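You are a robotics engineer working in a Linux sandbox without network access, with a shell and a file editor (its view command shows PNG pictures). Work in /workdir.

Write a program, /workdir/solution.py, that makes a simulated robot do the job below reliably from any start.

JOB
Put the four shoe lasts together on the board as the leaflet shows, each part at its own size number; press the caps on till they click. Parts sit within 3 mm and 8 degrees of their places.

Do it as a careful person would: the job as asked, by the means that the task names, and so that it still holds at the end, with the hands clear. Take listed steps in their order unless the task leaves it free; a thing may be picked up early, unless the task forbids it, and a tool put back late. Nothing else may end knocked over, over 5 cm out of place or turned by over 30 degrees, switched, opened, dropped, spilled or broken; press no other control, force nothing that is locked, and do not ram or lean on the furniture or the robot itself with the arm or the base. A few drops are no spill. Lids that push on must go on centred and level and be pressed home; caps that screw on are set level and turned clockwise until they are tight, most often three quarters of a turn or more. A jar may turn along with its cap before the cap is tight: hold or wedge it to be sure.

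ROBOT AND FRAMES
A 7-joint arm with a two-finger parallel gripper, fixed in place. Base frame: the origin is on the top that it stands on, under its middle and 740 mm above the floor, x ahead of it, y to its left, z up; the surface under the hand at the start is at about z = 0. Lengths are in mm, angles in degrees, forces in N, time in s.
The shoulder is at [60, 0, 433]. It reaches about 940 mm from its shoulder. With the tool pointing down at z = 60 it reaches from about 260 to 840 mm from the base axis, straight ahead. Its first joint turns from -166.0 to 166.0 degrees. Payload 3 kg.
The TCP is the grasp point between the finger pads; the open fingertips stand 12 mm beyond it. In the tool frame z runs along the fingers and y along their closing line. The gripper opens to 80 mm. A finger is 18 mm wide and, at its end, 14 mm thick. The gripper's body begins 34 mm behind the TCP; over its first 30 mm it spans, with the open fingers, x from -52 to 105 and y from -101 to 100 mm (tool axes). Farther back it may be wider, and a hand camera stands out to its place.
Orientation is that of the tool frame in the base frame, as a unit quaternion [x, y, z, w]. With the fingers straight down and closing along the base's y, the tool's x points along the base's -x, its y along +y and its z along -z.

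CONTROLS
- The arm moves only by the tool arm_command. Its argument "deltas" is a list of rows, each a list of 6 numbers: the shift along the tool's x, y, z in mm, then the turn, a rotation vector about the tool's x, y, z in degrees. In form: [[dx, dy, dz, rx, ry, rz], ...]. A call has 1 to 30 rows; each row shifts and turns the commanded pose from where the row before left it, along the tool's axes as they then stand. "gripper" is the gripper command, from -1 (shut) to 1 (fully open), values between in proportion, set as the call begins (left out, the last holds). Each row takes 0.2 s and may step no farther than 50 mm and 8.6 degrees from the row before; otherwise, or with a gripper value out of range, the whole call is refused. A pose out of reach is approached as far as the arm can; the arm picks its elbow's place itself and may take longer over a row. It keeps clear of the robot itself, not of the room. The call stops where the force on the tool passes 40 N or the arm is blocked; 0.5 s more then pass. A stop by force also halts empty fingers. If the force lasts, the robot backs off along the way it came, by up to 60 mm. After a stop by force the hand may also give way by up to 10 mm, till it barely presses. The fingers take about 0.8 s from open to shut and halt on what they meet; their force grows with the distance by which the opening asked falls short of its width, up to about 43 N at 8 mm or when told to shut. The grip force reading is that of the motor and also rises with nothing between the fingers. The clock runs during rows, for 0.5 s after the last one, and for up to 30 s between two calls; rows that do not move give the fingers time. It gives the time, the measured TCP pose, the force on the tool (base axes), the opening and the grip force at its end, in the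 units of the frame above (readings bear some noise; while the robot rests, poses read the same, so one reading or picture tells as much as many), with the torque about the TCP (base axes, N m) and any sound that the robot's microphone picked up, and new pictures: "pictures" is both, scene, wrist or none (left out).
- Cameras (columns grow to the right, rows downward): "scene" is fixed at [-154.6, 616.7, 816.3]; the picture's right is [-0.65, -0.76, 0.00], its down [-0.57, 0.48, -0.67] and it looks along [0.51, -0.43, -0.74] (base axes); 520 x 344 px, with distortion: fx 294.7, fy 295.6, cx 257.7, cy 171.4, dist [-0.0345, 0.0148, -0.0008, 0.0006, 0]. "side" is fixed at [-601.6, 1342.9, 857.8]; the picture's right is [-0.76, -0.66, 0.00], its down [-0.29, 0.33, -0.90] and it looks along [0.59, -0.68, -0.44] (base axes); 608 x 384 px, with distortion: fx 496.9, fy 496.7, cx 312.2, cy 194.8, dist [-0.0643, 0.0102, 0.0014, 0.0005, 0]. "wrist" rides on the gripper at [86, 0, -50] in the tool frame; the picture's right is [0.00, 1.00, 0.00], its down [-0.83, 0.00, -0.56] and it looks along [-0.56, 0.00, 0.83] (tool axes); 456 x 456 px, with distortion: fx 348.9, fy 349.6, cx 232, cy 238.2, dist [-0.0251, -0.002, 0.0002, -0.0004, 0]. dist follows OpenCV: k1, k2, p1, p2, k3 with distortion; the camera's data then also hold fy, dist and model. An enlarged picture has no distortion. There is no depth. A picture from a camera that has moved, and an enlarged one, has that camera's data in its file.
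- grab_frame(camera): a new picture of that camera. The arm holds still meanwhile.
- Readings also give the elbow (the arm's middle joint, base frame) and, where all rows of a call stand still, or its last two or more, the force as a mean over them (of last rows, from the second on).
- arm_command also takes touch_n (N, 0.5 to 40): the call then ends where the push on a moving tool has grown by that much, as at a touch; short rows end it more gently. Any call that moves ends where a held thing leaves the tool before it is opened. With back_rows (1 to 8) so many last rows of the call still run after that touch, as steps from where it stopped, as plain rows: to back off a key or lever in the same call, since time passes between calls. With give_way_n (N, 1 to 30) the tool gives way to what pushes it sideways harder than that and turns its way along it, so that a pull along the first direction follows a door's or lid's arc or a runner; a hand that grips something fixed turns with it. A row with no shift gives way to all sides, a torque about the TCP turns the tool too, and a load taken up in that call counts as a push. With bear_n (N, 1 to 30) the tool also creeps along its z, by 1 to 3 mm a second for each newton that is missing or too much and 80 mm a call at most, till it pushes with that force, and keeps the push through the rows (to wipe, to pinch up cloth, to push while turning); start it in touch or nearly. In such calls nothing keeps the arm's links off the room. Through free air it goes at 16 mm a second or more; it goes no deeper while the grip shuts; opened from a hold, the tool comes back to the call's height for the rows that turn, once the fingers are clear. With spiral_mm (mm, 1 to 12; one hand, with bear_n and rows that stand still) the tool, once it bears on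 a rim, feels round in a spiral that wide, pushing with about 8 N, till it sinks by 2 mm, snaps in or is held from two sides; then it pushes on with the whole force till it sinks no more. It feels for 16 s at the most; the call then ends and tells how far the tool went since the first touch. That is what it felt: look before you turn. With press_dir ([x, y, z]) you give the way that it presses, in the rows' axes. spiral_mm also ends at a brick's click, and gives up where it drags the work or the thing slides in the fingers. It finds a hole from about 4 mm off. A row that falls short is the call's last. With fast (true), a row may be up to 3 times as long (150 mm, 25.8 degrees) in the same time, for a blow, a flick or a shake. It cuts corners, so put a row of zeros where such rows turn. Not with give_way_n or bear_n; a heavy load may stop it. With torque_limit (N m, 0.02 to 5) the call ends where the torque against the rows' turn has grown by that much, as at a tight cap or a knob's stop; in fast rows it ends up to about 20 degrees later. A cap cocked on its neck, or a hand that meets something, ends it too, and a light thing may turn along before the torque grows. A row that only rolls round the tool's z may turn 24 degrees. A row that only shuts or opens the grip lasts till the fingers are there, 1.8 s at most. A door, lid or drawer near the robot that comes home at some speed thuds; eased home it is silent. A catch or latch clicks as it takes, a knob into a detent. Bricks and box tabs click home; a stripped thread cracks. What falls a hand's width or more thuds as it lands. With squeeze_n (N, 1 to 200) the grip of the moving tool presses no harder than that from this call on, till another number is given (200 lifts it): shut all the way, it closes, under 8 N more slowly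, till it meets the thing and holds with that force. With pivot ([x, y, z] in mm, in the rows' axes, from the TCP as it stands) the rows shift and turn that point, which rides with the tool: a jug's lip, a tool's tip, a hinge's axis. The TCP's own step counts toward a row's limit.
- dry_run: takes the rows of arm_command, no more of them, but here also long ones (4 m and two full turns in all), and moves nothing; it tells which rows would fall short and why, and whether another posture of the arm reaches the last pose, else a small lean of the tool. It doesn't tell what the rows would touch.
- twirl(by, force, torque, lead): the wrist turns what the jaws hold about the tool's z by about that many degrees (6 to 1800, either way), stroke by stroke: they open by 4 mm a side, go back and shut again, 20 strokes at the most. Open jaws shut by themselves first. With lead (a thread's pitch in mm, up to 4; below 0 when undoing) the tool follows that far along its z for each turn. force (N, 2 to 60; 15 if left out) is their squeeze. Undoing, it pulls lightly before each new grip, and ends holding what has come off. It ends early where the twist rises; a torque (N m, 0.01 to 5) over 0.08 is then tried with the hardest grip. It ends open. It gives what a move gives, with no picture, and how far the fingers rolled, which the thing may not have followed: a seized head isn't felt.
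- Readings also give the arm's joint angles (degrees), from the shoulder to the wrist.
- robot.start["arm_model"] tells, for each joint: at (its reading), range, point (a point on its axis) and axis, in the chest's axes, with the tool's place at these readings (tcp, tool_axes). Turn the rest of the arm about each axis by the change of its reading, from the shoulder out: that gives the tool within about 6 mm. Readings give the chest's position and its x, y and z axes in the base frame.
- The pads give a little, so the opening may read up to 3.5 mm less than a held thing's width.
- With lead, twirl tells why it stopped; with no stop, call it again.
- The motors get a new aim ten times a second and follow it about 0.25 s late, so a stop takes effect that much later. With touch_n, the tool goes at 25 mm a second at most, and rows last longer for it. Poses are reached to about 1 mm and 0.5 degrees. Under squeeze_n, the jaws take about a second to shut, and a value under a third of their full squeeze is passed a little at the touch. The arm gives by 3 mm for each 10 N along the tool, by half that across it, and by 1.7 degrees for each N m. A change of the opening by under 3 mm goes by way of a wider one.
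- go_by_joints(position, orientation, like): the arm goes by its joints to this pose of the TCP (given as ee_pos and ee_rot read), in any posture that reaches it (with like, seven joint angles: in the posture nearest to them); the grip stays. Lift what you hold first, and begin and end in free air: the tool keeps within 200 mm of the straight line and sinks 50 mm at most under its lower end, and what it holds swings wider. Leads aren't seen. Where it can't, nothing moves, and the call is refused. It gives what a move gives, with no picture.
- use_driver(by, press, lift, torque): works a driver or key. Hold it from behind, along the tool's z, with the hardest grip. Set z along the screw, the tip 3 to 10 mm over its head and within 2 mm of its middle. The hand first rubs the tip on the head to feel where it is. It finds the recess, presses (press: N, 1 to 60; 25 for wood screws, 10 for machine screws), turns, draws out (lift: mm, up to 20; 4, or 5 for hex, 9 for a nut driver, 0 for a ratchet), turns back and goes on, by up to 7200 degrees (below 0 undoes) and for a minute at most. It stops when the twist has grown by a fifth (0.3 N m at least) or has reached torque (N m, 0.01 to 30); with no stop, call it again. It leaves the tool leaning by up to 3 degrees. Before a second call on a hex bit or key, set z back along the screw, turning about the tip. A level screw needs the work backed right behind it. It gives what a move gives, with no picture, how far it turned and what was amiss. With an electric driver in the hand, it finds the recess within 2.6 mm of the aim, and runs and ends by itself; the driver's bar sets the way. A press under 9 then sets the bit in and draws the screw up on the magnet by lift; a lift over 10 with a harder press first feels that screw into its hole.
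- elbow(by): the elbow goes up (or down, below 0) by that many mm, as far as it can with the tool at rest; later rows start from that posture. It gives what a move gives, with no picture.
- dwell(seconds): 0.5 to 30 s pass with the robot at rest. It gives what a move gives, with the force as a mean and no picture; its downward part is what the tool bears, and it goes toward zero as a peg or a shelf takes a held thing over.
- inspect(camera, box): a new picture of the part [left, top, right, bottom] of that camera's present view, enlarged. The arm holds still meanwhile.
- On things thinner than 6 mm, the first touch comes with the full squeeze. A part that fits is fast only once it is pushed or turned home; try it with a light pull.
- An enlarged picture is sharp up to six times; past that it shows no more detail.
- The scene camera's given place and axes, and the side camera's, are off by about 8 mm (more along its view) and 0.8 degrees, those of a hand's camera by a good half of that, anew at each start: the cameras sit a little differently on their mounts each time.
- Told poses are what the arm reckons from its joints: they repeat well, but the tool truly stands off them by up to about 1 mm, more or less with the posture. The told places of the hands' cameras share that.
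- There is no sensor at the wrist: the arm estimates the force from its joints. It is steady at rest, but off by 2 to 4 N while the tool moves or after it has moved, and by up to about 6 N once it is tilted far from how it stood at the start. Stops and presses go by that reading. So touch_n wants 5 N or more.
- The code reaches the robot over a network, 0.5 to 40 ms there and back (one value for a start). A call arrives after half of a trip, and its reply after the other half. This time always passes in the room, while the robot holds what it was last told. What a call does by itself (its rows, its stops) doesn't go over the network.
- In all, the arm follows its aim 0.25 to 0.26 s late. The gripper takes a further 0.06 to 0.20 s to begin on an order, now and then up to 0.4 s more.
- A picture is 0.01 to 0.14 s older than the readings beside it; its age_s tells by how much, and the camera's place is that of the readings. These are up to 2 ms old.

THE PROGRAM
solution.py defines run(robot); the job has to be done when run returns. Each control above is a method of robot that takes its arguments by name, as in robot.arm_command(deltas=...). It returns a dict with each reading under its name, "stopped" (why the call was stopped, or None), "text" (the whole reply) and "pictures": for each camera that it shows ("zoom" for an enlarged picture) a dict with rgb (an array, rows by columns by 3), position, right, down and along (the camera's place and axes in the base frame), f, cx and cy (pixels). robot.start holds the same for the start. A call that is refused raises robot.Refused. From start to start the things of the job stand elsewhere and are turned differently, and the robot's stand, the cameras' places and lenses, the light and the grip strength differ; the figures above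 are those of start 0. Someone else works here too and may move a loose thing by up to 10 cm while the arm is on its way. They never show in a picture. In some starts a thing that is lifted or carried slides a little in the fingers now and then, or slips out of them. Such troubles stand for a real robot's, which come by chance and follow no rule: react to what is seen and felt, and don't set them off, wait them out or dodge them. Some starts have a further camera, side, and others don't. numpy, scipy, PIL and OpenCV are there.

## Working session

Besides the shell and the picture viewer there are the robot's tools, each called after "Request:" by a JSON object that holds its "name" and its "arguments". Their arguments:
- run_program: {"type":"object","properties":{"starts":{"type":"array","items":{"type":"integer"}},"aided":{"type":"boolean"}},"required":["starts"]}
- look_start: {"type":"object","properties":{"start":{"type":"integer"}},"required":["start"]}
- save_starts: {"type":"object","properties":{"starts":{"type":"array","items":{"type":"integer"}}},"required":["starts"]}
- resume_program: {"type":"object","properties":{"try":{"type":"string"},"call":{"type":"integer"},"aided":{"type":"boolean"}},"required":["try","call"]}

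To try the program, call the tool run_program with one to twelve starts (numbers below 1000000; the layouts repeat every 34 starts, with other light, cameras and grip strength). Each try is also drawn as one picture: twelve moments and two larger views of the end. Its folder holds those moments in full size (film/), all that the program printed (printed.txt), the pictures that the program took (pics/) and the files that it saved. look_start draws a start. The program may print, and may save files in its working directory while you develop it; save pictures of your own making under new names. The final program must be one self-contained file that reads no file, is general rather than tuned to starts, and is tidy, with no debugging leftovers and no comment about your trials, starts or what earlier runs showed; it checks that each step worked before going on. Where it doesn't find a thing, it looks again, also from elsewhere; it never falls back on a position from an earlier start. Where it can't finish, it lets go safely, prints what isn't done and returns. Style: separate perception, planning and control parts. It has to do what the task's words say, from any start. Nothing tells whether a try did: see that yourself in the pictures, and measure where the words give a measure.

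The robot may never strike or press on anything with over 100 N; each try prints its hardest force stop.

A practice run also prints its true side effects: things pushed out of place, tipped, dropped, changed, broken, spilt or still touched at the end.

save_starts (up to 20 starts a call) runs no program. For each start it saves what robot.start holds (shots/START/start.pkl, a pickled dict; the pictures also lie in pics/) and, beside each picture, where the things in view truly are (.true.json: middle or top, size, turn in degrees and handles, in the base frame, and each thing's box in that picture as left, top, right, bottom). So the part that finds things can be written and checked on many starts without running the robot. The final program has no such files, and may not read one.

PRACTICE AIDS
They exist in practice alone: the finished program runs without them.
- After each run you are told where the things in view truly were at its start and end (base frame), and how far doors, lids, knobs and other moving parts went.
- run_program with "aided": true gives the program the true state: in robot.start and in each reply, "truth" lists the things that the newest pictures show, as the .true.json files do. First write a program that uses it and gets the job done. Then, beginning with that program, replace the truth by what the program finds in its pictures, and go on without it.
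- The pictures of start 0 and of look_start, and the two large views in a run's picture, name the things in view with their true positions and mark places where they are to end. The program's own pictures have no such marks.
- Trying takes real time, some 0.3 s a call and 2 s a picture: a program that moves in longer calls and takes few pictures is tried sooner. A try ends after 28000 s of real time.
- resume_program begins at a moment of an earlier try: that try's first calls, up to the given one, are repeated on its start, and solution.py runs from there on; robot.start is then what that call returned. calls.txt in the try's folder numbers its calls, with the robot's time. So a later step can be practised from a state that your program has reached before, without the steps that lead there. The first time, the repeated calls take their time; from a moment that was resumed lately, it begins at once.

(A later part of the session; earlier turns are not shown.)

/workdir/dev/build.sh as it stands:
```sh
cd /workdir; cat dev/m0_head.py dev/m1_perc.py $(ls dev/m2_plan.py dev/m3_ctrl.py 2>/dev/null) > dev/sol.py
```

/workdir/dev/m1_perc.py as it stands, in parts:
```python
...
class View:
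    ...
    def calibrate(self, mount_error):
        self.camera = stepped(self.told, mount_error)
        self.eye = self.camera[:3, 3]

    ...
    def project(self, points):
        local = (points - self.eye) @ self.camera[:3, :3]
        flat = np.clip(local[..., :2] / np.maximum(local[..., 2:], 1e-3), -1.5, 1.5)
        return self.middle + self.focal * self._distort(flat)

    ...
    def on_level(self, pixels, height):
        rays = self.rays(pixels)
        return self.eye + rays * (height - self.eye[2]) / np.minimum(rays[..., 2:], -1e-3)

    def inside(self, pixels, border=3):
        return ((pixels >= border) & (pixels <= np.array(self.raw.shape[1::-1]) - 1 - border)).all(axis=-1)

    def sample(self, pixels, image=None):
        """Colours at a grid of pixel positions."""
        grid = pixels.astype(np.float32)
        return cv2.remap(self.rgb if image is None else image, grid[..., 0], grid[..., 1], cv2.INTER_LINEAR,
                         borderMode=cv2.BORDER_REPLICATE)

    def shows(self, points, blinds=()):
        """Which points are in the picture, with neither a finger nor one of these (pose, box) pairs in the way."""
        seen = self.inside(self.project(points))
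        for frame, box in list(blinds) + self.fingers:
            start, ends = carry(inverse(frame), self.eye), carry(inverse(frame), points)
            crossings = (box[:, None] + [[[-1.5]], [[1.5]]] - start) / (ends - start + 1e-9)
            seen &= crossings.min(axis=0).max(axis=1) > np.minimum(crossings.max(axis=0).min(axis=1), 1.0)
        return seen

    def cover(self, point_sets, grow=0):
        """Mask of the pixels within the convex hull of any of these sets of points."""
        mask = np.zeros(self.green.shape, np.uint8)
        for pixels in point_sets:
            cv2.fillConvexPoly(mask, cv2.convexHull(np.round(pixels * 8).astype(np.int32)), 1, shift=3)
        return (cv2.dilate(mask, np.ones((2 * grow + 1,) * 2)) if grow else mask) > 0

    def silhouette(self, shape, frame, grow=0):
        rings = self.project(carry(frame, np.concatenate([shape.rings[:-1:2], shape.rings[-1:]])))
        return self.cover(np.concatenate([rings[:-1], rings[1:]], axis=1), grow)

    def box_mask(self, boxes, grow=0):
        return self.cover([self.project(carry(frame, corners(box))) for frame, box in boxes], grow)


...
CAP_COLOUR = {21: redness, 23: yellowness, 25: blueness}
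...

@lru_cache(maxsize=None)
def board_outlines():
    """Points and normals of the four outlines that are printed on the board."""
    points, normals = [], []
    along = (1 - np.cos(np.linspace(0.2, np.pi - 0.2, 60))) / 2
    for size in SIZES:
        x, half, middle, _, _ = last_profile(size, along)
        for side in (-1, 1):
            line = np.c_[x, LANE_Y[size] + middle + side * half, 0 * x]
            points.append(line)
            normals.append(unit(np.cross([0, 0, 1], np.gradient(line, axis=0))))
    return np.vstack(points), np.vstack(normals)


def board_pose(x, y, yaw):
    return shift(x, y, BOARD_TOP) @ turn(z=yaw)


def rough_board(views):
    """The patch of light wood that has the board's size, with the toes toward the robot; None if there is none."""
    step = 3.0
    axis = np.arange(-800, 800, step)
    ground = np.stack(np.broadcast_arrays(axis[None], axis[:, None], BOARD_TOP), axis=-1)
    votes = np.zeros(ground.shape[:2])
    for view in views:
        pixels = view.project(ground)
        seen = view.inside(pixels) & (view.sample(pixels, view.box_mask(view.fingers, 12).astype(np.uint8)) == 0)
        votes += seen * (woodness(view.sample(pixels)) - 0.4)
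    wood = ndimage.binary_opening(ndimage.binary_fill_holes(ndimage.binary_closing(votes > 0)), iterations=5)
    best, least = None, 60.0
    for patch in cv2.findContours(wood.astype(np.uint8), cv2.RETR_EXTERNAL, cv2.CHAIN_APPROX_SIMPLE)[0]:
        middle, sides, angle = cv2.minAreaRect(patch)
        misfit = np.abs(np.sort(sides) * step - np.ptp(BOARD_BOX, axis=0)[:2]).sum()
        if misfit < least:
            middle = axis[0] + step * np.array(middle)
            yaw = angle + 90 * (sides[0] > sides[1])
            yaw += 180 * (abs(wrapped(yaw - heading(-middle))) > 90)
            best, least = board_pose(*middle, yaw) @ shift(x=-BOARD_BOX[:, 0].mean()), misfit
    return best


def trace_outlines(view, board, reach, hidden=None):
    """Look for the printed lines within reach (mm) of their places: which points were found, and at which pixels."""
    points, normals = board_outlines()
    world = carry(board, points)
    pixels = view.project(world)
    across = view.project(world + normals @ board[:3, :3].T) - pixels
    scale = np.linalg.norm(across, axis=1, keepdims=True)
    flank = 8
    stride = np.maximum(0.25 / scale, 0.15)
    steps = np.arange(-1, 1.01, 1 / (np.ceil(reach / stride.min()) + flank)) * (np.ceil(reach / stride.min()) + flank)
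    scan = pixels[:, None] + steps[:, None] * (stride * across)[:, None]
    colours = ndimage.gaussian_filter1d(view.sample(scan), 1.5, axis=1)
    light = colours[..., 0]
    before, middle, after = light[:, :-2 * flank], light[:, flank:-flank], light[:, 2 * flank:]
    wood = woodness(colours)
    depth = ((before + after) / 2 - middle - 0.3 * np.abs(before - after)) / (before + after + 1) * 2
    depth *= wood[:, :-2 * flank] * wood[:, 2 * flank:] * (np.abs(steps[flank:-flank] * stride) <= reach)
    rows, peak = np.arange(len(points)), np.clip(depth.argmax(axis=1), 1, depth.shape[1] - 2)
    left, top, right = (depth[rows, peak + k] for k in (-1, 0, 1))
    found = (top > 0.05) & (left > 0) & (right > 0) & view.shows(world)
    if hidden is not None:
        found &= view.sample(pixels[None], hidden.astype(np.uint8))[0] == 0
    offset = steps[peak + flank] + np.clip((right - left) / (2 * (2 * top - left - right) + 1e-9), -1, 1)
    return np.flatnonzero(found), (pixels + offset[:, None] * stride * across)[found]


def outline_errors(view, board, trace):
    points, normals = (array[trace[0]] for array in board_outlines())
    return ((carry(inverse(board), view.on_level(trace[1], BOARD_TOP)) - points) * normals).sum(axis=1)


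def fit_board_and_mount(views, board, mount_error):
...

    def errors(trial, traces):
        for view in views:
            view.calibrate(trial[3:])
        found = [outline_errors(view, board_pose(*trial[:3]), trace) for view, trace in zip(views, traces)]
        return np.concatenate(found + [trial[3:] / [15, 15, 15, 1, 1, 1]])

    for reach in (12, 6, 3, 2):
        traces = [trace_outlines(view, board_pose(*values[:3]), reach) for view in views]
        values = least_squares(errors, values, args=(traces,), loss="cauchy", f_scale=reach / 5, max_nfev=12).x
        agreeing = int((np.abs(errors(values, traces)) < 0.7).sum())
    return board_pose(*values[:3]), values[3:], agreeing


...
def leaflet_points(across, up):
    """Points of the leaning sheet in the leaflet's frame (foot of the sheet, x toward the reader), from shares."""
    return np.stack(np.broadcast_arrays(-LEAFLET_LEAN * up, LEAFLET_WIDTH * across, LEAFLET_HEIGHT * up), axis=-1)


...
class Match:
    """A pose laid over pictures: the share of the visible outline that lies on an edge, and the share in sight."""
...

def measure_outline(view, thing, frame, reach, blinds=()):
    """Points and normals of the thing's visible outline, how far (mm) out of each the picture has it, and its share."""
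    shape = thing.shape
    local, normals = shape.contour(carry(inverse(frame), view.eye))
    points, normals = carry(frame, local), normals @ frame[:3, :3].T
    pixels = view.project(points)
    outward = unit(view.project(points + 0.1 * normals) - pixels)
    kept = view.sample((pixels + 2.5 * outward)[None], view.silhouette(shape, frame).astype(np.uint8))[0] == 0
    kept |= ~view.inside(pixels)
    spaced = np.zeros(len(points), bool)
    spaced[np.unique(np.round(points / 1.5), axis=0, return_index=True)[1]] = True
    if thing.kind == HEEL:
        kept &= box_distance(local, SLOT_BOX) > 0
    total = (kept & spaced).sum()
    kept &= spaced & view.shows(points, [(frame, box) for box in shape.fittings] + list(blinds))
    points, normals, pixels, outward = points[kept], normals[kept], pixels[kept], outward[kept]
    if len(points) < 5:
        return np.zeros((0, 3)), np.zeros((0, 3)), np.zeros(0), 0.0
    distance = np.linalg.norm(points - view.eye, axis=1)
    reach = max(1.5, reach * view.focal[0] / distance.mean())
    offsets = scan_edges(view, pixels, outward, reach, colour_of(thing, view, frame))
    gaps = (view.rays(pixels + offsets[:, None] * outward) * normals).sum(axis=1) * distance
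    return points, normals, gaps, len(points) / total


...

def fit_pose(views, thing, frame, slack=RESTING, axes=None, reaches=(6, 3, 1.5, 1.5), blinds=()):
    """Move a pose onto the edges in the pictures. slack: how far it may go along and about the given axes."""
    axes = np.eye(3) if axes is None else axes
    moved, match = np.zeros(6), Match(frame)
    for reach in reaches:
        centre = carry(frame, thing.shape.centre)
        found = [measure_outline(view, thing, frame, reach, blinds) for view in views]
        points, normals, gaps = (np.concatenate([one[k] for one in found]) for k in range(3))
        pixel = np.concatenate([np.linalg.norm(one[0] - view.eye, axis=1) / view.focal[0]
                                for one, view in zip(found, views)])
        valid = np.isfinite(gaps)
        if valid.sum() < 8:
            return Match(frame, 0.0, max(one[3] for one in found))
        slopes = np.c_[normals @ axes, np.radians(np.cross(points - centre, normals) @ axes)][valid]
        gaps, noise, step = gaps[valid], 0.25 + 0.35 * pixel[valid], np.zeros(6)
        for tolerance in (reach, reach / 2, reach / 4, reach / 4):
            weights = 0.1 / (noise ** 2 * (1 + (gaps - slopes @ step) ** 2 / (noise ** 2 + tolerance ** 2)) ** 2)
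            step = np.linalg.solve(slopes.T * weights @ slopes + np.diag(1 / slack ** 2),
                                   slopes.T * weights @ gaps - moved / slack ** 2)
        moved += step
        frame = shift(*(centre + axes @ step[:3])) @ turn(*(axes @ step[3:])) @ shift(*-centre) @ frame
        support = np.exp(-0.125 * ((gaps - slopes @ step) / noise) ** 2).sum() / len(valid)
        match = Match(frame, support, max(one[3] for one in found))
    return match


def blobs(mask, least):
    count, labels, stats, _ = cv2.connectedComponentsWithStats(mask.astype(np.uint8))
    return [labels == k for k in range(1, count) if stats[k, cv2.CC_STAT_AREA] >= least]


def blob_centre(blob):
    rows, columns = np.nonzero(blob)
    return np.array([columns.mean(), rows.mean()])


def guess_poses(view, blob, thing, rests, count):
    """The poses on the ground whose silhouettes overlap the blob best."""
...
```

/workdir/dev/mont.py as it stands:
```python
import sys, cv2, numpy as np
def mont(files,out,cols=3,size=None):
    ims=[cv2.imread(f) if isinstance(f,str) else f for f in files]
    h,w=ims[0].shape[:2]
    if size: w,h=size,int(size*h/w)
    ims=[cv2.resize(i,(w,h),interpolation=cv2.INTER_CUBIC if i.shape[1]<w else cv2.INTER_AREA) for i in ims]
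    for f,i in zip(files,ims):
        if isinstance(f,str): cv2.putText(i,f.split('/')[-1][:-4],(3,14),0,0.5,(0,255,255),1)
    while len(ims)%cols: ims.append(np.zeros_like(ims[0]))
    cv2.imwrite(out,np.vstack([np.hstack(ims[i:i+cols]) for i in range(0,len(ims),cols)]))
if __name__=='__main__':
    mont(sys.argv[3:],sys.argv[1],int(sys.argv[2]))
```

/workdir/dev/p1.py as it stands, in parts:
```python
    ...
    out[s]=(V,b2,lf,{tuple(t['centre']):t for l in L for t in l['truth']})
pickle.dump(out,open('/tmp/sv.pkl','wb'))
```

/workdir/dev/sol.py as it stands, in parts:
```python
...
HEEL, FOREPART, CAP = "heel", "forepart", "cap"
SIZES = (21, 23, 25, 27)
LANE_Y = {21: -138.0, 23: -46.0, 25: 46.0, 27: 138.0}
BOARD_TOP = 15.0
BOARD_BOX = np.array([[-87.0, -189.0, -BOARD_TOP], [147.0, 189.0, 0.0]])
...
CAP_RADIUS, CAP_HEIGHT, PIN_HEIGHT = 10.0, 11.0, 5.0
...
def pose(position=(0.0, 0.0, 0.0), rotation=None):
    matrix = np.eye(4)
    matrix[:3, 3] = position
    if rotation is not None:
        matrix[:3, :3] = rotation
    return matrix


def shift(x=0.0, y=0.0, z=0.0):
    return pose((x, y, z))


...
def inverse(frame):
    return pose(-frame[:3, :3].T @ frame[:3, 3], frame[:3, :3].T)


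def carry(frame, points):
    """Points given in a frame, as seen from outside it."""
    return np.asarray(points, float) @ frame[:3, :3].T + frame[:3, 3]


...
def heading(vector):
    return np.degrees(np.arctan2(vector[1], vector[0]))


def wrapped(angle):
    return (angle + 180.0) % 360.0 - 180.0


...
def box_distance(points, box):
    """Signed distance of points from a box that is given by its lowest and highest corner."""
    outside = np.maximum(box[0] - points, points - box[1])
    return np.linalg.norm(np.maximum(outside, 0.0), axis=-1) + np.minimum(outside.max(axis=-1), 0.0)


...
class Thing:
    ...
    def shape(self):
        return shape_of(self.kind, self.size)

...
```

```bash
cd /workdir && python - <<'E'
import re
s=open('dev/m1_perc.py').read()
s=s.replace('''    def errors(trial, traces):
        for view in views:
            view.calibrate(trial[3:])
        found = [outline_errors(view, board_pose(*trial[:3]), trace) for view, trace in zip(views, traces)]
        return np.concatenate(found + [trial[3:] / [15, 15, 15, 1, 1, 1]])

    for reach in (12, 6, 3, 2):
        traces = [trace_outlines(view, board_pose(*values[:3]), reach) for view in views]
        values = least_squares(errors, values, args=(traces,), loss="cauchy", f_scale=reach / 5, max_nfev=12).x
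        agreeing = int((np.abs(errors(values, traces)) < 0.7).sum())
    return board_pose(*values[:3]), values[3:], agreeing
''','''    def errors(trial, traces, scale):
        for view in views:
            view.calibrate(trial[3:])
        found = [outline_errors(view, board_pose(*trial[:3]), trace) for view, trace in zip(views, traces)]
        return np.r_[scale * np.arcsinh(np.concatenate(found) / scale), trial[3:] * [0.4, 0.4, 0.4, 6, 6, 6]]

    for reach in (12, 6, 3, 2):
        traces = [trace_outlines(view, board_pose(*values[:3]), reach) for view in views]
        values = least_squares(errors, values, args=(traces, reach / 4), max_nfev=12).x
        agreeing = int((np.abs(errors(values, traces, 1.0)) < 0.7).sum())
    return board_pose(*values[:3]), values[3:], agreeing
''')
s=s.replace('''    def box_mask(self''','''    def clutter(self, things):
        """Mask of the pixels at which these things are expected."""
        mask = np.zeros(self.green.shape, bool)
        for thing in things:
            if self.inside(self.project(carry(thing.pose, thing.shape.points))).any():
                mask |= self.silhouette(thing.shape, thing.pose, 3)
                mask |= self.box_mask([(thing.pose, box) for box in thing.shape.fittings], 2)
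        return mask

    def marked(self, pixels, mask):
        return self.sample(pixels[None], mask.astype(np.uint8))[0] > 0

    def box_mask(self''')
s=s.replace('''    def shows(self, points, blinds=()):''','''    def shows(self, points, blinds=()):''')
s=s.replace('''        found &= view.sample(pixels[None], hidden.astype(np.uint8))[0] == 0
''','''        found &= ~view.marked(pixels, hidden)
''')
s=s.replace('''def measure_outline(view, thing, frame, reach, blinds=()):''','''def measure_outline(view, thing, frame, reach, hidden):''')
s=s.replace('''    kept = view.sample((pixels + 2.5 * outward)[None], view.silhouette(shape, frame).astype(np.uint8))[0] == 0
    kept |= ~view.inside(pixels)
''','''    kept = ~(view.marked(pixels + 2.5 * outward, view.silhouette(shape, frame)) & view.inside(pixels))
''')
s=s.replace('''view.shows(points, [(frame, box) for box in shape.fittings] + list(blinds))''','''view.shows(points, [(frame, box) for box in shape.fittings]) & ~view.marked(pixels, hidden)''')
s=s.replace('''reaches=(6, 3, 1.5, 1.5), blinds=()):''','''reaches=(6, 3, 1.5, 1.5), hidden=None):''')
s=s.replace('''    moved, match = np.zeros(6), Match(frame)
''','''    hidden = hidden or [np.zeros_like(view.green) for view in views]
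    moved, match = np.zeros(6), Match(frame)
''')
s=s.replace('''[measure_outline(view, thing, frame, reach, blinds) for view in views]''','''[measure_outline(view, thing, frame, reach, mask) for view, mask in zip(views, hidden)]''')
s+='''

@lru_cache(maxsize=None)
def resting_poses(kind, size):
    """The ways in which a thing can lie on the ground, the upright one first."""
    return [np.eye(4)]


def cap_mask(view, size):
    if size in CAP_COLOUR:
        return CAP_COLOUR[size](cv2.GaussianBlur(view.rgb, (0, 0), 0.7)) > 0.5
    paper = cv2.GaussianBlur(view.rgb.min(axis=2), (0, 0), 0.7)
    span = int(view.focal[0] * 4 * CAP_RADIUS / view.eye[2]) | 1
    ground = cv2.morphologyEx(paper, cv2.MORPH_OPEN, np.ones((span, span)))
    return (paper > 1.25 * cv2.blur(ground, (span, span)) + 8) & (paper > 0.75 * view.rgb.max(axis=2))


class Scene:
    """What is known of the table: the board, the leaflet and the twelve things."""

    def __init__(self, board, leaflet):
        self.board, self.leaflet = board, leaflet
        self.things = [Thing(kind, size) for kind in (HEEL, FOREPART, CAP) for size in SIZES]

    def thing(self, kind, size):
        return next(thing for thing in self.things if (thing.kind, thing.size) == (kind, size))

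    def known(self, but=None):
        return [thing for thing in self.things if thing.pose is not None and thing is not but]

    def missing(self):
        return [thing for thing in self.things if thing.pose is None]

    def lane(self, size):
        return self.board @ shift(y=LANE_Y[size])

    def ground(self, point):
        """Height of the surface under a point."""
        on_board = box_distance(carry(inverse(self.board), point)[:2], BOARD_BOX[:, :2]) < 0
        return BOARD_TOP * on_board

    def printed(self, view, labels=False):
        """Mask of the leaflet, whose pictures look like the things, and of the board's coloured labels."""
        sheet = leaflet_points(np.array([[-0.51], [0.51]]), np.linspace(0, 1, 9)).reshape(-1, 3)
        sheet = carry(self.leaflet, sheet)
        sheet = sheet[(sheet - view.eye) @ view.camera[:3, 2] > 20]
        mask = view.cover([view.project(sheet)] if len(sheet) else [])
        if labels:
            label = np.array([[115.0, -25.0, 0.0], [142.0, 25.0, 0.0]])
            mask |= view.box_mask([(self.lane(size), label) for size in SIZES], 1)
        return mask

    def hidden(self, view, thing):
        """Mask of the pixels that tell nothing of this thing's outline."""
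        if thing.kind == CAP:
            return np.zeros_like(view.green)
        return view.clutter(self.known(but=thing)) | self.printed(view)

    def match(self, views, thing, frame, **options):
        views = [view for view in views if view.inside(view.project(carry(frame, thing.shape.points))).any()]
        if not views:
            return Match(frame)
        return fit_pose(views, thing, frame, hidden=[self.hidden(view, thing) for view in views], **options)

    def find_parts(self, views):
        """Give poses to the missing heels and foreparts that these views show."""
        wanted = [thing for thing in self.missing() if thing.kind != CAP]
        leads = [(view, blob) for view in views for blob in blobs(self.strange_green(view), 120)] if wanted else []
        leads.sort(key=lambda lead: np.linalg.norm(blob_centre(lead[1]) - lead[0].middle))
        finds = []
        for view, blob in leads:
            if any((view.silhouette(thing.shape, match.pose) & blob).sum() > 0.5 * blob.sum()
                   for thing, match in (max(find.items(), key=lambda item: item[1].support) for find in finds)):
                continue
            guesses = [(overlap, thing, frame) for thing in wanted
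                       for overlap, frame in guess_poses(view, blob, thing, resting_poses(thing.kind, thing.size), 2)]
            guesses = sorted((guess for guess in guesses if guess[0] > 0.6), key=lambda guess: -guess[0])[:6]
            tried = [(self.match([view], thing, frame), thing) for _, thing, frame in guesses]
            if not tried:
                continue
            best, alike = max(tried, key=lambda one: one[0].support)
            if best.support < 0.5 or best.in_sight < 0.5:
                continue
            find = {thing: self.match(views, thing, best.pose @ shift(*(alike.shape.centre - thing.shape.centre)[:2]))
                    for thing in wanted if thing.kind == alike.kind}
            if max(match.support for match in find.values()) > 0.55:
                finds.append(find)
        support = np.array([[find[thing].support if thing in find else 0 for thing in wanted] for find in finds])
        for row, column in zip(*linear_sum_assignment(-support.reshape(len(finds), len(wanted)))):
            if support[row, column] > 0.55:
                wanted[column].pose = finds[row][wanted[column]].pose
        return support

    def strange_green(self, view):
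        return ndimage.binary_opening(view.green & ~self.printed(view) & ~view.clutter(self.known()), iterations=2)

    def find_caps(self, views):
        """Give poses to the missing caps that these views show."""
        out = {}
        for cap in (thing for thing in self.missing() if thing.kind == CAP):
            matches = []
            for view in views:
                taken = self.printed(view, labels=True) | view.clutter(self.known()) | view.box_mask(view.fingers, 6)
                for blob in blobs(ndimage.binary_fill_holes(ndimage.binary_closing(cap_mask(view, cap.size) & ~taken)), 25):
                    pixel = blob_centre(blob)
                    height = self.ground(view.on_level(pixel, BOARD_TOP))
                    point = view.on_level(pixel, height + 0.7 * CAP_HEIGHT)
                    area = blob.sum() * (np.linalg.norm(point - view.eye) / view.focal[0]) ** 2
                    if 130 < area < 750 and np.linalg.norm(point[:2]) < 950:
                        seeing = [other for other in views if other.shows(point[None])[0]
                                  and not other.marked(other.project(point[None]), other.clutter(self.known()) | self.printed(other))[0]]
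                        matches.append((self.match(seeing, cap, shift(*point[:2], height)), len(seeing), area))
            out[cap.size] = matches
            best = max((m[0] for m in matches), key=lambda match: match.support, default=None)
            if best and best.support > 0.55:
                cap.pose = best.pose
        return out
'''
open('dev/m1_perc.py','w').write(s)
E
cat > dev/p2.py <<'E'
import sys,time,pickle,glob,json; sys.path.insert(0,'dev')
from sol import *
np.set_printoptions(suppress=True,linewidth=200,precision=2)
D=pickle.load(open('/tmp/sv.pkl','rb'))
for s,(V,b,lf,tr) in D.items():
    sc=Scene(b,lf); t=time.time(); sup=sc.find_parts(V); t1=time.time(); caps=sc.find_caps(V)
    line=[]
    for th in sc.things:
        if th.pose is None: line.append(f'{th}:MISSING'); continue
        c=th.centre; k=min(tr,key=lambda k:np.linalg.norm(np.array(k[:2])-c[:2])); T=tr[k]
        hs={HEEL:[60,63,66,69],FOREPART:[51,54,56,59],CAP:[11]*4}[th.kind][SIZES.index(th.size)]
        e=np.linalg.norm(np.array(k[:2])-c[:2]); dy=wrapped(heading(th.pose[:,0])-T['yaw']+90) if th.kind!=CAP else 0
        line.append(('' if hs==T['size'][2] else 'WRONG')+f'{e:.0f}/{dy:.0f}')
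    o=np.sort(sup,axis=1)
    print(s,' '.join(line),f'{t1-t:.1f} {time.time()-t1:.1f}','best',o[:,-1].min().round(2),'gap',(o[:,-1]-o[:,-2]).min().round(2),len(sup))
    print('   ',{k:[(round(float(m.support),2),n) for m,n,a in v] for k,v in caps.items()})
E
sh dev/build.sh; python dev/p1.py | cut -c1-90; python dev/p2.py
```

```text
0 [1.02 0.99 0.99] [0.   2.56 0.17] [ 1.62 -1.78  9.76  0.06 -0.29 -0.03] 1393 [-135.   42
1 [1.   0.99 1.01] [ 0.27 -2.48  1.03] [ 0.57 -0.02  5.08 -0.09  0.22  0.06] 1359 [-140.  
2 [1.08 0.98 0.96] [ 0.98 -6.9   0.31] [2.93 0.44 0.74 0.21 0.49 0.17] 1419 [-120.    30. 
3 [1.04 1.01 0.96] [-0.18  1.69 -0.54] [-1.95 -0.01  5.04  0.04  0.09  0.01] 1391 [-130.  
6 [0.99 1.   1.02] [-1.09 -1.99  0.15] [ 2.27 -1.09 -5.71  0.    0.32  0.18] 1470 [-130.  
9 [1.03 0.98 0.99] [-4.39  0.77 -0.15] [ 3.38  4.25  1.37 -0.1  -0.41  0.04] 1409 [-143.  
11 [1.   0.97 1.04] [-5.69  4.31 -0.43] [-2.19  1.7   4.46 -0.42 -0.29 -0.12] 1367 [-113. 
12 [1.11 1.   0.91] [ 4.5  -8.19  0.5 ] [6.04 3.19 3.32 0.12 0.52 0.3 ] 1370 [-145.    32.
17 [1.01 1.   1.  ] [-2.21 -0.69  0.12] [0.82 0.67 9.4  0.09 0.01 0.03] 1403 [-118.    26.
18 [1.02 0.99 1.  ] [-0.1   1.94  0.19] [ 1.53 -1.13  3.71 -0.09 -0.2  -0.06] 1421 [-122. 
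20 [1.05 1.01 0.95] [ 1.13  0.98 -0.15] [-0.66 -4.5  -2.96  0.04 -0.19 -0.12] 1460 [-135. 
27 [1.06 1.   0.95] [-2.87 -0.1  -0.43] [-3.1  -0.59 -1.44 -0.32  0.03 -0.08] 1446 [-135. 
0 2/0 0/1 2/1 2/1 5/0 5/0 6/1 7/-0 1/0 4/0 2/0 0/0 1.5 1.3 best 0.9 gap 0.2 8
    {21: [(0.39, 2), (0.79, 2), (0.79, 2)], 23: [(0.82, 2), (0.82, 2)], 25: [(0.56, 3), (0.57, 3), (0.58, 3)], 27: [(0.45, 1), (0.21, 1), (0.0, 1), (0.61, 1), (0.15, 2), (0.22, 2), (0.0, 2), (0.16, 3), (0.3, 2), (0.0, 1), (0.34, 1), (0.16, 4), (0.1, 3), (0.14, 3), (0.11, 2), (0.71, 3), (0.12, 3), (0.27, 3), (0.23, 2), (0.2, 2), (0.0, 0), (0.14, 2), (0.7, 3), (0.25, 2), (0.0, 2), (0.19, 2), (0.2, 1), (0.13, 1), (0.47, 1), (0.27, 1), (0.27, 1), (0.0, 1), (0.0, 1), (0.54, 1), (0.71, 3), (0.29, 1), (0.17, 2), (0.0, 1), (0.42, 1), (0.29, 1)]}
1 3/2 1/-1 3/0 1/1 6/-1 7/0 4/-1 2/0 2/0 3/0 1/0 2/0 1.6 1.5 best 0.91 gap 0.12 8
    {21: [(0.08, 2), (0.79, 2)], 23: [(0.82, 3), (0.82, 3), (0.82, 3)], 25: [(0.59, 2), (0.59, 2)], 27: [(0.39, 1), (0.2, 1), (0.2, 1), (0.0, 1), (0.0, 1), (0.13, 2), (0.24, 2), (0.0, 2), (0.0, 0), (0.15, 3), (0.17, 2), (0.0, 0), (0.19, 4), (0.19, 3), (0.19, 3), (0.2, 3), (0.14, 3), (0.12, 2), (0.17, 3), (0.24, 3), (0.22, 2), (0.17, 3), (0.12, 2), (0.28, 2), (0.27, 2), (0.6, 2), (0.36, 1), (0.0, 0), (0.19, 2), (0.18, 2), (0.1, 2), (0.06, 4), (0.13, 2), (0.09, 3), (0.18, 3), (0.14, 2), (0.05, 2), (0.21, 2), (0.59, 2), (0.0, 1), (0.0, 1), (0.52, 1), (0.32, 1), (0.57, 1), (0.13, 3), (0.39, 1), (0.25, 2), (0.34, 1), (0.32, 1), (0.24, 1), (0.35, 1), (0.0, 1)]}
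2 2/0 3/-0 3/-0 3/0 5/0 7/-0 8/2 5/-0 3/0 2/0 cap 25:MISSING 3/0 1.4 1.2 best 0.9 gap 0.13 8
    {21: [(0.69, 1)], 23: [(0.82, 2), (0.82, 2)], 25: [(0.51, 2), (0.52, 2)], 27: [(0.1, 3), (0.24, 1), (0.16, 2), (0.15, 3), (0.71, 2), (0.0, 1), (0.0, 1), (0.0, 1), (0.27, 1), (0.25, 1), (0.2, 1), (0.27, 2), (0.14, 2), (0.16, 2), (0.17, 3), (0.2, 3), (0.72, 2), (0.11, 3), (0.54, 1), (0.39, 1), (0.21, 3), (0.27, 3), (0.0, 3), (0.15, 3), (0.16, 3), (0.18, 2), (0.16, 3), (0.19, 3), (0.14, 2), (0.0, 2), (0.12, 2), (0.0, 1), (0.19, 2), (0.21, 1), (0.6, 1), (0.47, 1), (0.15, 1), (0.09, 3), (0.0, 1), (0.11, 2), (0.11, 2)]}
3 3/-0 1/-1 1/0 2/-1 5/1 3/1 6/-1 3/0 2/0 2/0 1/0 2/0 1.6 1.6 best 0.89 gap 0.16 8
    {21: [(0.7, 2), (0.73, 3), (0.75, 3), (0.15, 2), (0.18, 1), (0.17, 1), (0.24, 2), (0.28, 1), (0.18, 2)], 23: [(0.83, 2), (0.83, 2)], 25: [(0.56, 2), (0.55, 2)], 27: [(0.47, 1), (0.28, 2), (0.15, 2), (0.32, 1), (0.0, 1), (0.15, 4), (0.3, 2), (0.24, 2), (0.22, 2), (0.39, 1), (0.32, 1), (0.21, 1), (0.33, 1), (0.19, 1), (0.0, 1), (0.51, 1), (0.52, 1), (0.16, 3), (0.28, 3), (0.3, 3), (0.14, 3), (0.17, 2), (0.07, 2), (0.09, 2), (0.67, 2), (0.1, 2), (0.32, 2), (0.2, 1), (0.29, 3), (0.08, 4), (0.13, 3), (0.67, 2), (0.15, 4), (0.16, 3), (0.29, 3), (0.25, 3), (0.25, 2), (0.18, 3), (0.12, 2), (0.12, 2), (0.11, 3), (0.14, 2), (0.19, 2), (0.16, 3), (0.0, 2), (0.52, 1), (0.0, 1)]}
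6 1/0 1/-1 0/-1 2/0 7/-1 5/0 3/1 3/1 3/0 0/0 2/0 2/0 1.4 1.5 best 0.9 gap 0.16 8
    {21: [(0.19, 2), (0.18, 2), (0.2, 2), (0.2, 2), (0.18, 1), (0.76, 2), (0.74, 2), (0.32, 2)], 23: [(0.76, 3), (0.77, 3), (0.76, 3)], 25: [(0.59, 1)], 27: [(0.47, 1), (0.0, 1), (0.2, 1), (0.26, 1), (0.21, 2), (0.24, 1), (0.08, 3), (0.2, 2), (0.12, 3), (0.12, 3), (0.14, 2), (0.19, 2), (0.0, 0), (0.31, 3), (0.11, 3), (0.72, 3), (0.64, 1), (0.0, 2), (0.21, 2), (0.32, 3), (0.14, 3), (0.16, 3), (0.28, 2), (0.1, 3), (0.73, 3), (0.44, 1), (0.14, 2), (0.12, 2), (0.18, 2), (0.17, 2), (0.19, 1), (0.15, 2), (0.35, 3), (0.14, 2), (0.09, 3), (0.72, 3), (0.08, 2), (0.35, 1), (0.0, 1), (0.16, 1), (0.0, 1), (0.63, 1), (0.0, 1), (0.25, 2), (0.13, 2), (0.3, 1), (0.29, 2), (0.22, 1), (0.19, 2), (0.0, 2), (0.0, 2), (0.31, 1)]}
9 6/2 9/0 3/1 6/0 6/-1 4/1 10/2 6/1 8/0 5/0 5/0 WRONG305/0 1.5 1.3 best 0.86 gap 0.13 8
    {21: [(0.65, 2), (0.3, 2), (0.65, 2), (0.19, 1), (0.18, 1), (0.19, 1), (0.16, 2), (0.17, 2)], 23: [(0.78, 2), (0.78, 2)], 25: [(0.58, 2), (0.56, 2)], 27: [(0.51, 1), (0.14, 3), (0.32, 1), (0.28, 1), (0.33, 1), (0.16, 2), (0.48, 1), (0.24, 1), (0.56, 1), (0.0, 1), (0.21, 1), (0.26, 1), (0.21, 1), (0.23, 1), (0.16, 2), (0.16, 2), (0.15, 3), (0.13, 3), (0.63, 1), (0.3, 1), (0.27, 3), (0.29, 3), (0.21, 2), (0.71, 1), (0.14, 3), (0.0, 0), (0.08, 3), (0.08, 3), (0.0, 2), (0.2, 1), (0.38, 1), (0.0, 3), (0.13, 2), (0.09, 2), (0.0, 1), (0.05, 2), (0.21, 1), (0.0, 1), (0.09, 3), (0.17, 1), (0.06, 3), (0.11, 2), (0.22, 1), (0.06, 2), (0.0, 1)]}
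11 3/-1 4/2 2/-1 3/-2 5/1 5/-1 9/-1 7/0 3/0 4/0 2/0 2/0 1.4 1.4 best 0.88 gap 0.14 8
    {21: [(0.15, 2), (0.25, 1), (0.8, 3), (0.81, 3), (0.8, 3)], 23: [(0.85, 2), (0.84, 2)], 25: [(0.6, 3), (0.59, 3), (0.6, 3)], 27: [(0.17, 2), (0.19, 2), (0.39, 1), (0.11, 2), (0.0, 1), (0.15, 1), (0.12, 3), (0.0, 1), (0.0, 1), (0.19, 2), (0.0, 1), (0.18, 3), (0.03, 3), (0.0, 3), (0.24, 1), (0.23, 1), (0.0, 3), (0.23, 2), (0.15, 2), (0.59, 1), (0.12, 3), (0.76, 2), (0.28, 2), (0.22, 1), (0.15, 2), (0.0, 0), (0.48, 1), (0.12, 2), (0.15, 2), (0.2, 3), (0.19, 3), (0.77, 2), (0.0, 1), (0.0, 1), (0.27, 1), (0.38, 1), (0.13, 2), (0.25, 2), (0.33, 2), (0.18, 2), (0.31, 2), (0.0, 2), (0.0, 1), (0.29, 1), (0.52, 1), (0.46, 1), (0.0, 0), (0.26, 1), (0.35, 1), (0.25, 1), (0.22, 2), (0.15, 2), (0.22, 1)]}
12 6/-1 3/0 2/1 3/0 10/-1 6/0 8/0 3/1 4/0 5/0 3/0 5/0 1.6 1.2 best 0.86 gap 0.15 8
    {21: [(0.75, 2), (0.77, 2), (0.38, 2)], 23: [(0.81, 2), (0.81, 2)], 25: [(0.66, 2), (0.66, 2)], 27: [(0.44, 1), (0.18, 1), (0.26, 1), (0.0, 1), (0.13, 2), (0.35, 3), (0.12, 2), (0.0, 2), (0.24, 1), (0.26, 1), (0.08, 4), (0.71, 3), (0.38, 3), (0.0, 2), (0.12, 2), (0.13, 3), (0.17, 3), (0.25, 2), (0.71, 3), (0.07, 2), (0.1, 4), (0.1, 2), (0.25, 2), (0.71, 3), (0.25, 2), (0.12, 2), (0.0, 1), (0.23, 2), (0.28, 3), (0.15, 1), (0.23, 1), (0.31, 1), (0.45, 1), (0.23, 1), (0.7, 1)]}
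17 2/1 1/-1 2/1 1/-0 4/-0 6/-0 6/0 6/0 1/0 2/0 cap 25:MISSING WRONG262/0 1.6 1.5 best 0.83 gap 0.13 8
    {21: [(0.17, 2), (0.12, 2), (0.17, 2), (0.2, 2), (0.19, 1), (0.17, 1), (0.2, 2), (0.21, 1), (0.21, 1), (0.73, 2), (0.72, 2)], 23: [(0.8, 2), (0.8, 2)], 25: [(0.48, 3), (0.48, 3)], 27: [(0.15, 1), (0.25, 1), (0.24, 1), (0.0, 1), (0.17, 1), (0.2, 1), (0.15, 3), (0.0, 2), (0.29, 2), (0.16, 3), (0.04, 3), (0.19, 3), (0.12, 3), (0.18, 1), (0.0, 0), (0.77, 3), (0.13, 3), (0.19, 3), (0.09, 3), (0.0, 1), (0.24, 2), (0.87, 1), (0.12, 2), (0.18, 2), (0.07, 3), (0.25, 2), (0.12, 3), (0.13, 3), (0.16, 4), (0.77, 3), (0.18, 3), (0.77, 3), (0.17, 2), (0.27, 3), (0.25, 2), (0.18, 2), (0.13, 2), (0.15, 2), (0.21, 2), (0.0, 1), (0.0, 1), (0.0, 1), (0.15, 1), (0.0, 1), (0.3, 1), (0.27, 1), (0.17, 1), (0.0, 1), (0.31, 1), (0.32, 1), (0.0, 1), (0.35, 1)]}
18 1/1 1/1 1/0 2/-0 5/-1 6/-1 1/1 5/0 cap 21:MISSING 1/0 2/0 2/0 1.5 1.4 best 0.91 gap 0.15 8
    {21: [(0.2, 2), (0.2, 1), (0.16, 2), (0.18, 1), (0.13, 2), (0.21, 1), (0.22, 1)], 23: [(0.87, 2), (0.84, 3), (0.85, 3)], 25: [(0.63, 3), (0.62, 3)], 27: [(0.55, 1), (0.21, 1), (0.1, 2), (0.0, 1), (0.22, 1), (0.1, 2), (0.0, 2), (0.17, 3), (0.22, 3), (0.2, 4), (0.0, 0), (0.23, 3), (0.0, 4), (0.25, 2), (0.18, 3), (0.74, 2), (0.2, 2), (0.0, 1), (0.73, 1), (0.73, 1), (0.22, 2), (0.13, 3), (0.11, 2), (0.75, 2), (0.0, 2), (0.2, 2), (0.14, 2), (0.2, 1), (0.13, 2), (0.08, 3), (0.11, 2), (0.14, 2), (0.44, 1), (0.26, 1), (0.16, 2), (0.21, 1), (0.21, 1), (0.29, 1), (0.09, 3), (0.36, 1), (0.3, 1), (0.29, 2), (0.25, 1), (0.27, 1), (0.0, 1), (0.29, 1)]}
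20 1/-0 3/0 1/-1 2/-1 8/-1 6/-0 4/1 4/-0 3/0 1/0 cap 25:MISSING 4/0 1.5 1.4 best 0.91 gap 0.22 8
    {21: [(0.83, 2), (0.75, 2)], 23: [(0.79, 3), (0.79, 3), (0.8, 3)], 25: [(0.54, 4), (0.54, 4), (0.55, 4), (0.18, 2)], 27: [(0.46, 1), (0.36, 2), (0.22, 1), (0.24, 4), (0.14, 2), (0.0, 1), (0.26, 1), (0.37, 1), (0.0, 1), (0.11, 2), (0.12, 2), (0.0, 2), (0.13, 3), (0.31, 2), (0.21, 4), (0.0, 0), (0.19, 3), (0.18, 3), (0.29, 2), (0.2, 2), (0.13, 3), (0.66, 2), (0.2, 2), (0.31, 1), (0.18, 2), (0.09, 3), (0.66, 2), (0.0, 1), (0.15, 2), (0.0, 1), (0.08, 2), (0.0, 1), (0.31, 1), (0.27, 1), (0.16, 2), (0.32, 1), (0.32, 1), (0.18, 1), (0.16, 1), (0.19, 2), (0.21, 2), (0.28, 1), (0.44, 1), (0.26, 1), (0.3, 1)]}
27 6/-0 4/-1 3/1 6/2 8/1 1/0 4/-0 6/0 5/0 5/0 5/0 WRONG665/0 1.4 1.4 best 0.9 gap 0.06 8
    {21: [(0.7, 2), (0.73, 2)], 23: [(0.8, 3), (0.8, 3), (0.79, 3)], 25: [(0.14, 2), (0.25, 2), (0.61, 2), (0.61, 2)], 27: [(0.49, 1), (0.12, 3), (0.18, 2), (0.17, 2), (0.29, 1), (0.0, 2), (0.2, 2), (0.0, 1), (0.34, 1), (0.21, 2), (0.23, 1), (0.34, 1), (0.36, 1), (0.29, 1), (0.72, 1), (0.14, 1), (0.17, 2), (0.14, 3), (0.29, 2), (0.17, 2), (0.43, 1), (0.0, 1), (0.52, 1), (0.16, 1), (0.15, 1), (0.0, 1), (0.15, 3), (0.15, 3), (0.17, 3), (0.21, 2), (0.15, 2), (0.31, 2), (0.64, 1), (0.0, 0), (0.1, 3), (0.21, 3), (0.14, 3), (0.18, 3), (0.18, 3), (0.43, 1), (0.61, 1), (0.3, 2), (0.0, 1), (0.18, 2), (0.08, 2), (0.12, 2), (0.2, 3), (0.0, 2), (0.08, 2), (0.45, 1), (0.09, 2), (0.0, 1), (0.0, 1), (0.0, 1)]}
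```

```bash
cd /workdir && cat > dev/p3.py <<'E'
import sys,time,pickle,glob,json; sys.path.insert(0,'dev')
from sol import *
from mont import mont
D=pickle.load(open('/tmp/sv.pkl','rb'))
ims=[]
for s in (2,9,17,27,18,20):
    V,b,lf,tr=D[s]
    sc=Scene(b,lf); sc.find_parts(V); caps=sc.find_caps(V)
    pts=[np.array(k,float) for k,t in tr.items() if t['name']=='size cap']
    w=sorted(caps[27],key=lambda m:-m[0].support)
    for m,n,a in w:
        p=m.pose[:3,3]+[0,0,6]
        if min(np.linalg.norm(p-q) for q in pts)>20 and len(pts)<8: pts.append(p)
    while len(pts)<8: pts.append(pts[-1])
    for p in pts:
        v=min(V,key=lambda v:np.linalg.norm(v.project(p)-v.middle)); u=v.project(p)
        c=cv2.getRectSubPix(v.rgb.clip(0,255).astype(np.uint8),(44,44),tuple(map(float,u)))
        ims.append(cv2.resize(c,(176,176),interpolation=cv2.INTER_NEAREST)[...,::-1].copy())
mont(ims,'pics/a.png',8)
E
python dev/p3.py
```

```text
(no output)
```

View /workdir/pics/a.png

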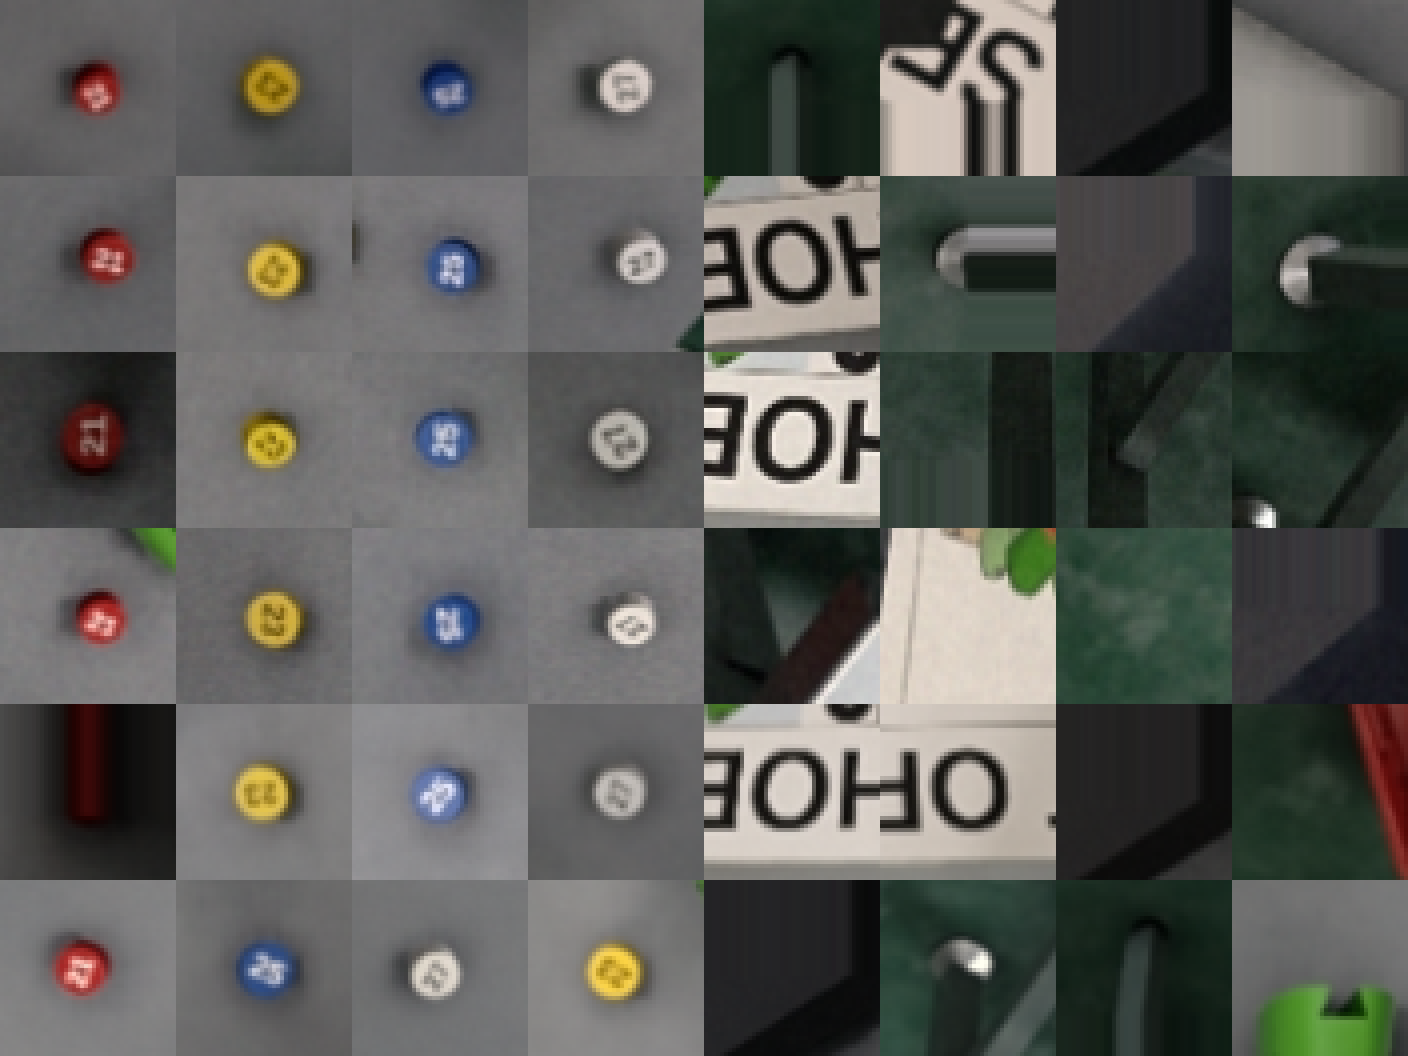

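```bash
cd /workdir && cat > dev/p4.py <<'E'
import sys,time,pickle,glob,json; sys.path.insert(0,'dev')
from sol import *
from mont import mont
D=pickle.load(open('/tmp/sv.pkl','rb'))
ims=[]
for s in (0,9,17,18,12,6):
    V,b,lf,tr=D[s]
    v=min(V,key=lambda v:np.linalg.norm(v.project(carry(lf,leaflet_points(0.,0.5)))-v.middle))
    im=v.rgb.clip(0,255).astype(np.uint8)[...,::-1].copy()
    a=np.linspace(-.5,.5,40);u=np.linspace(0,1,40)
    P=np.vstack([leaflet_points(a,0.),leaflet_points(a,1.),leaflet_points(.5,u),leaflet_points(-.5,u)])
    for p in v.project(carry(lf,P)): cv2.circle(im,tuple(np.round(p).astype(int)),1,(0,0,255),-1)
    ims.append(im)
mont(ims,'pics/a.png',3)
print([t for t in D[0][3].values() if t['name']=='leaflet'])
E
python dev/p4.py
```

```text
[{'name': 'leaflet', 'centre': [591.0, 38.0, 133.0], 'size': [420.0, 193.0, 265.0], 'yaw': -90.0, 'tilt': 0, 'foot_top_z': [0.0, 265.0]}]
```

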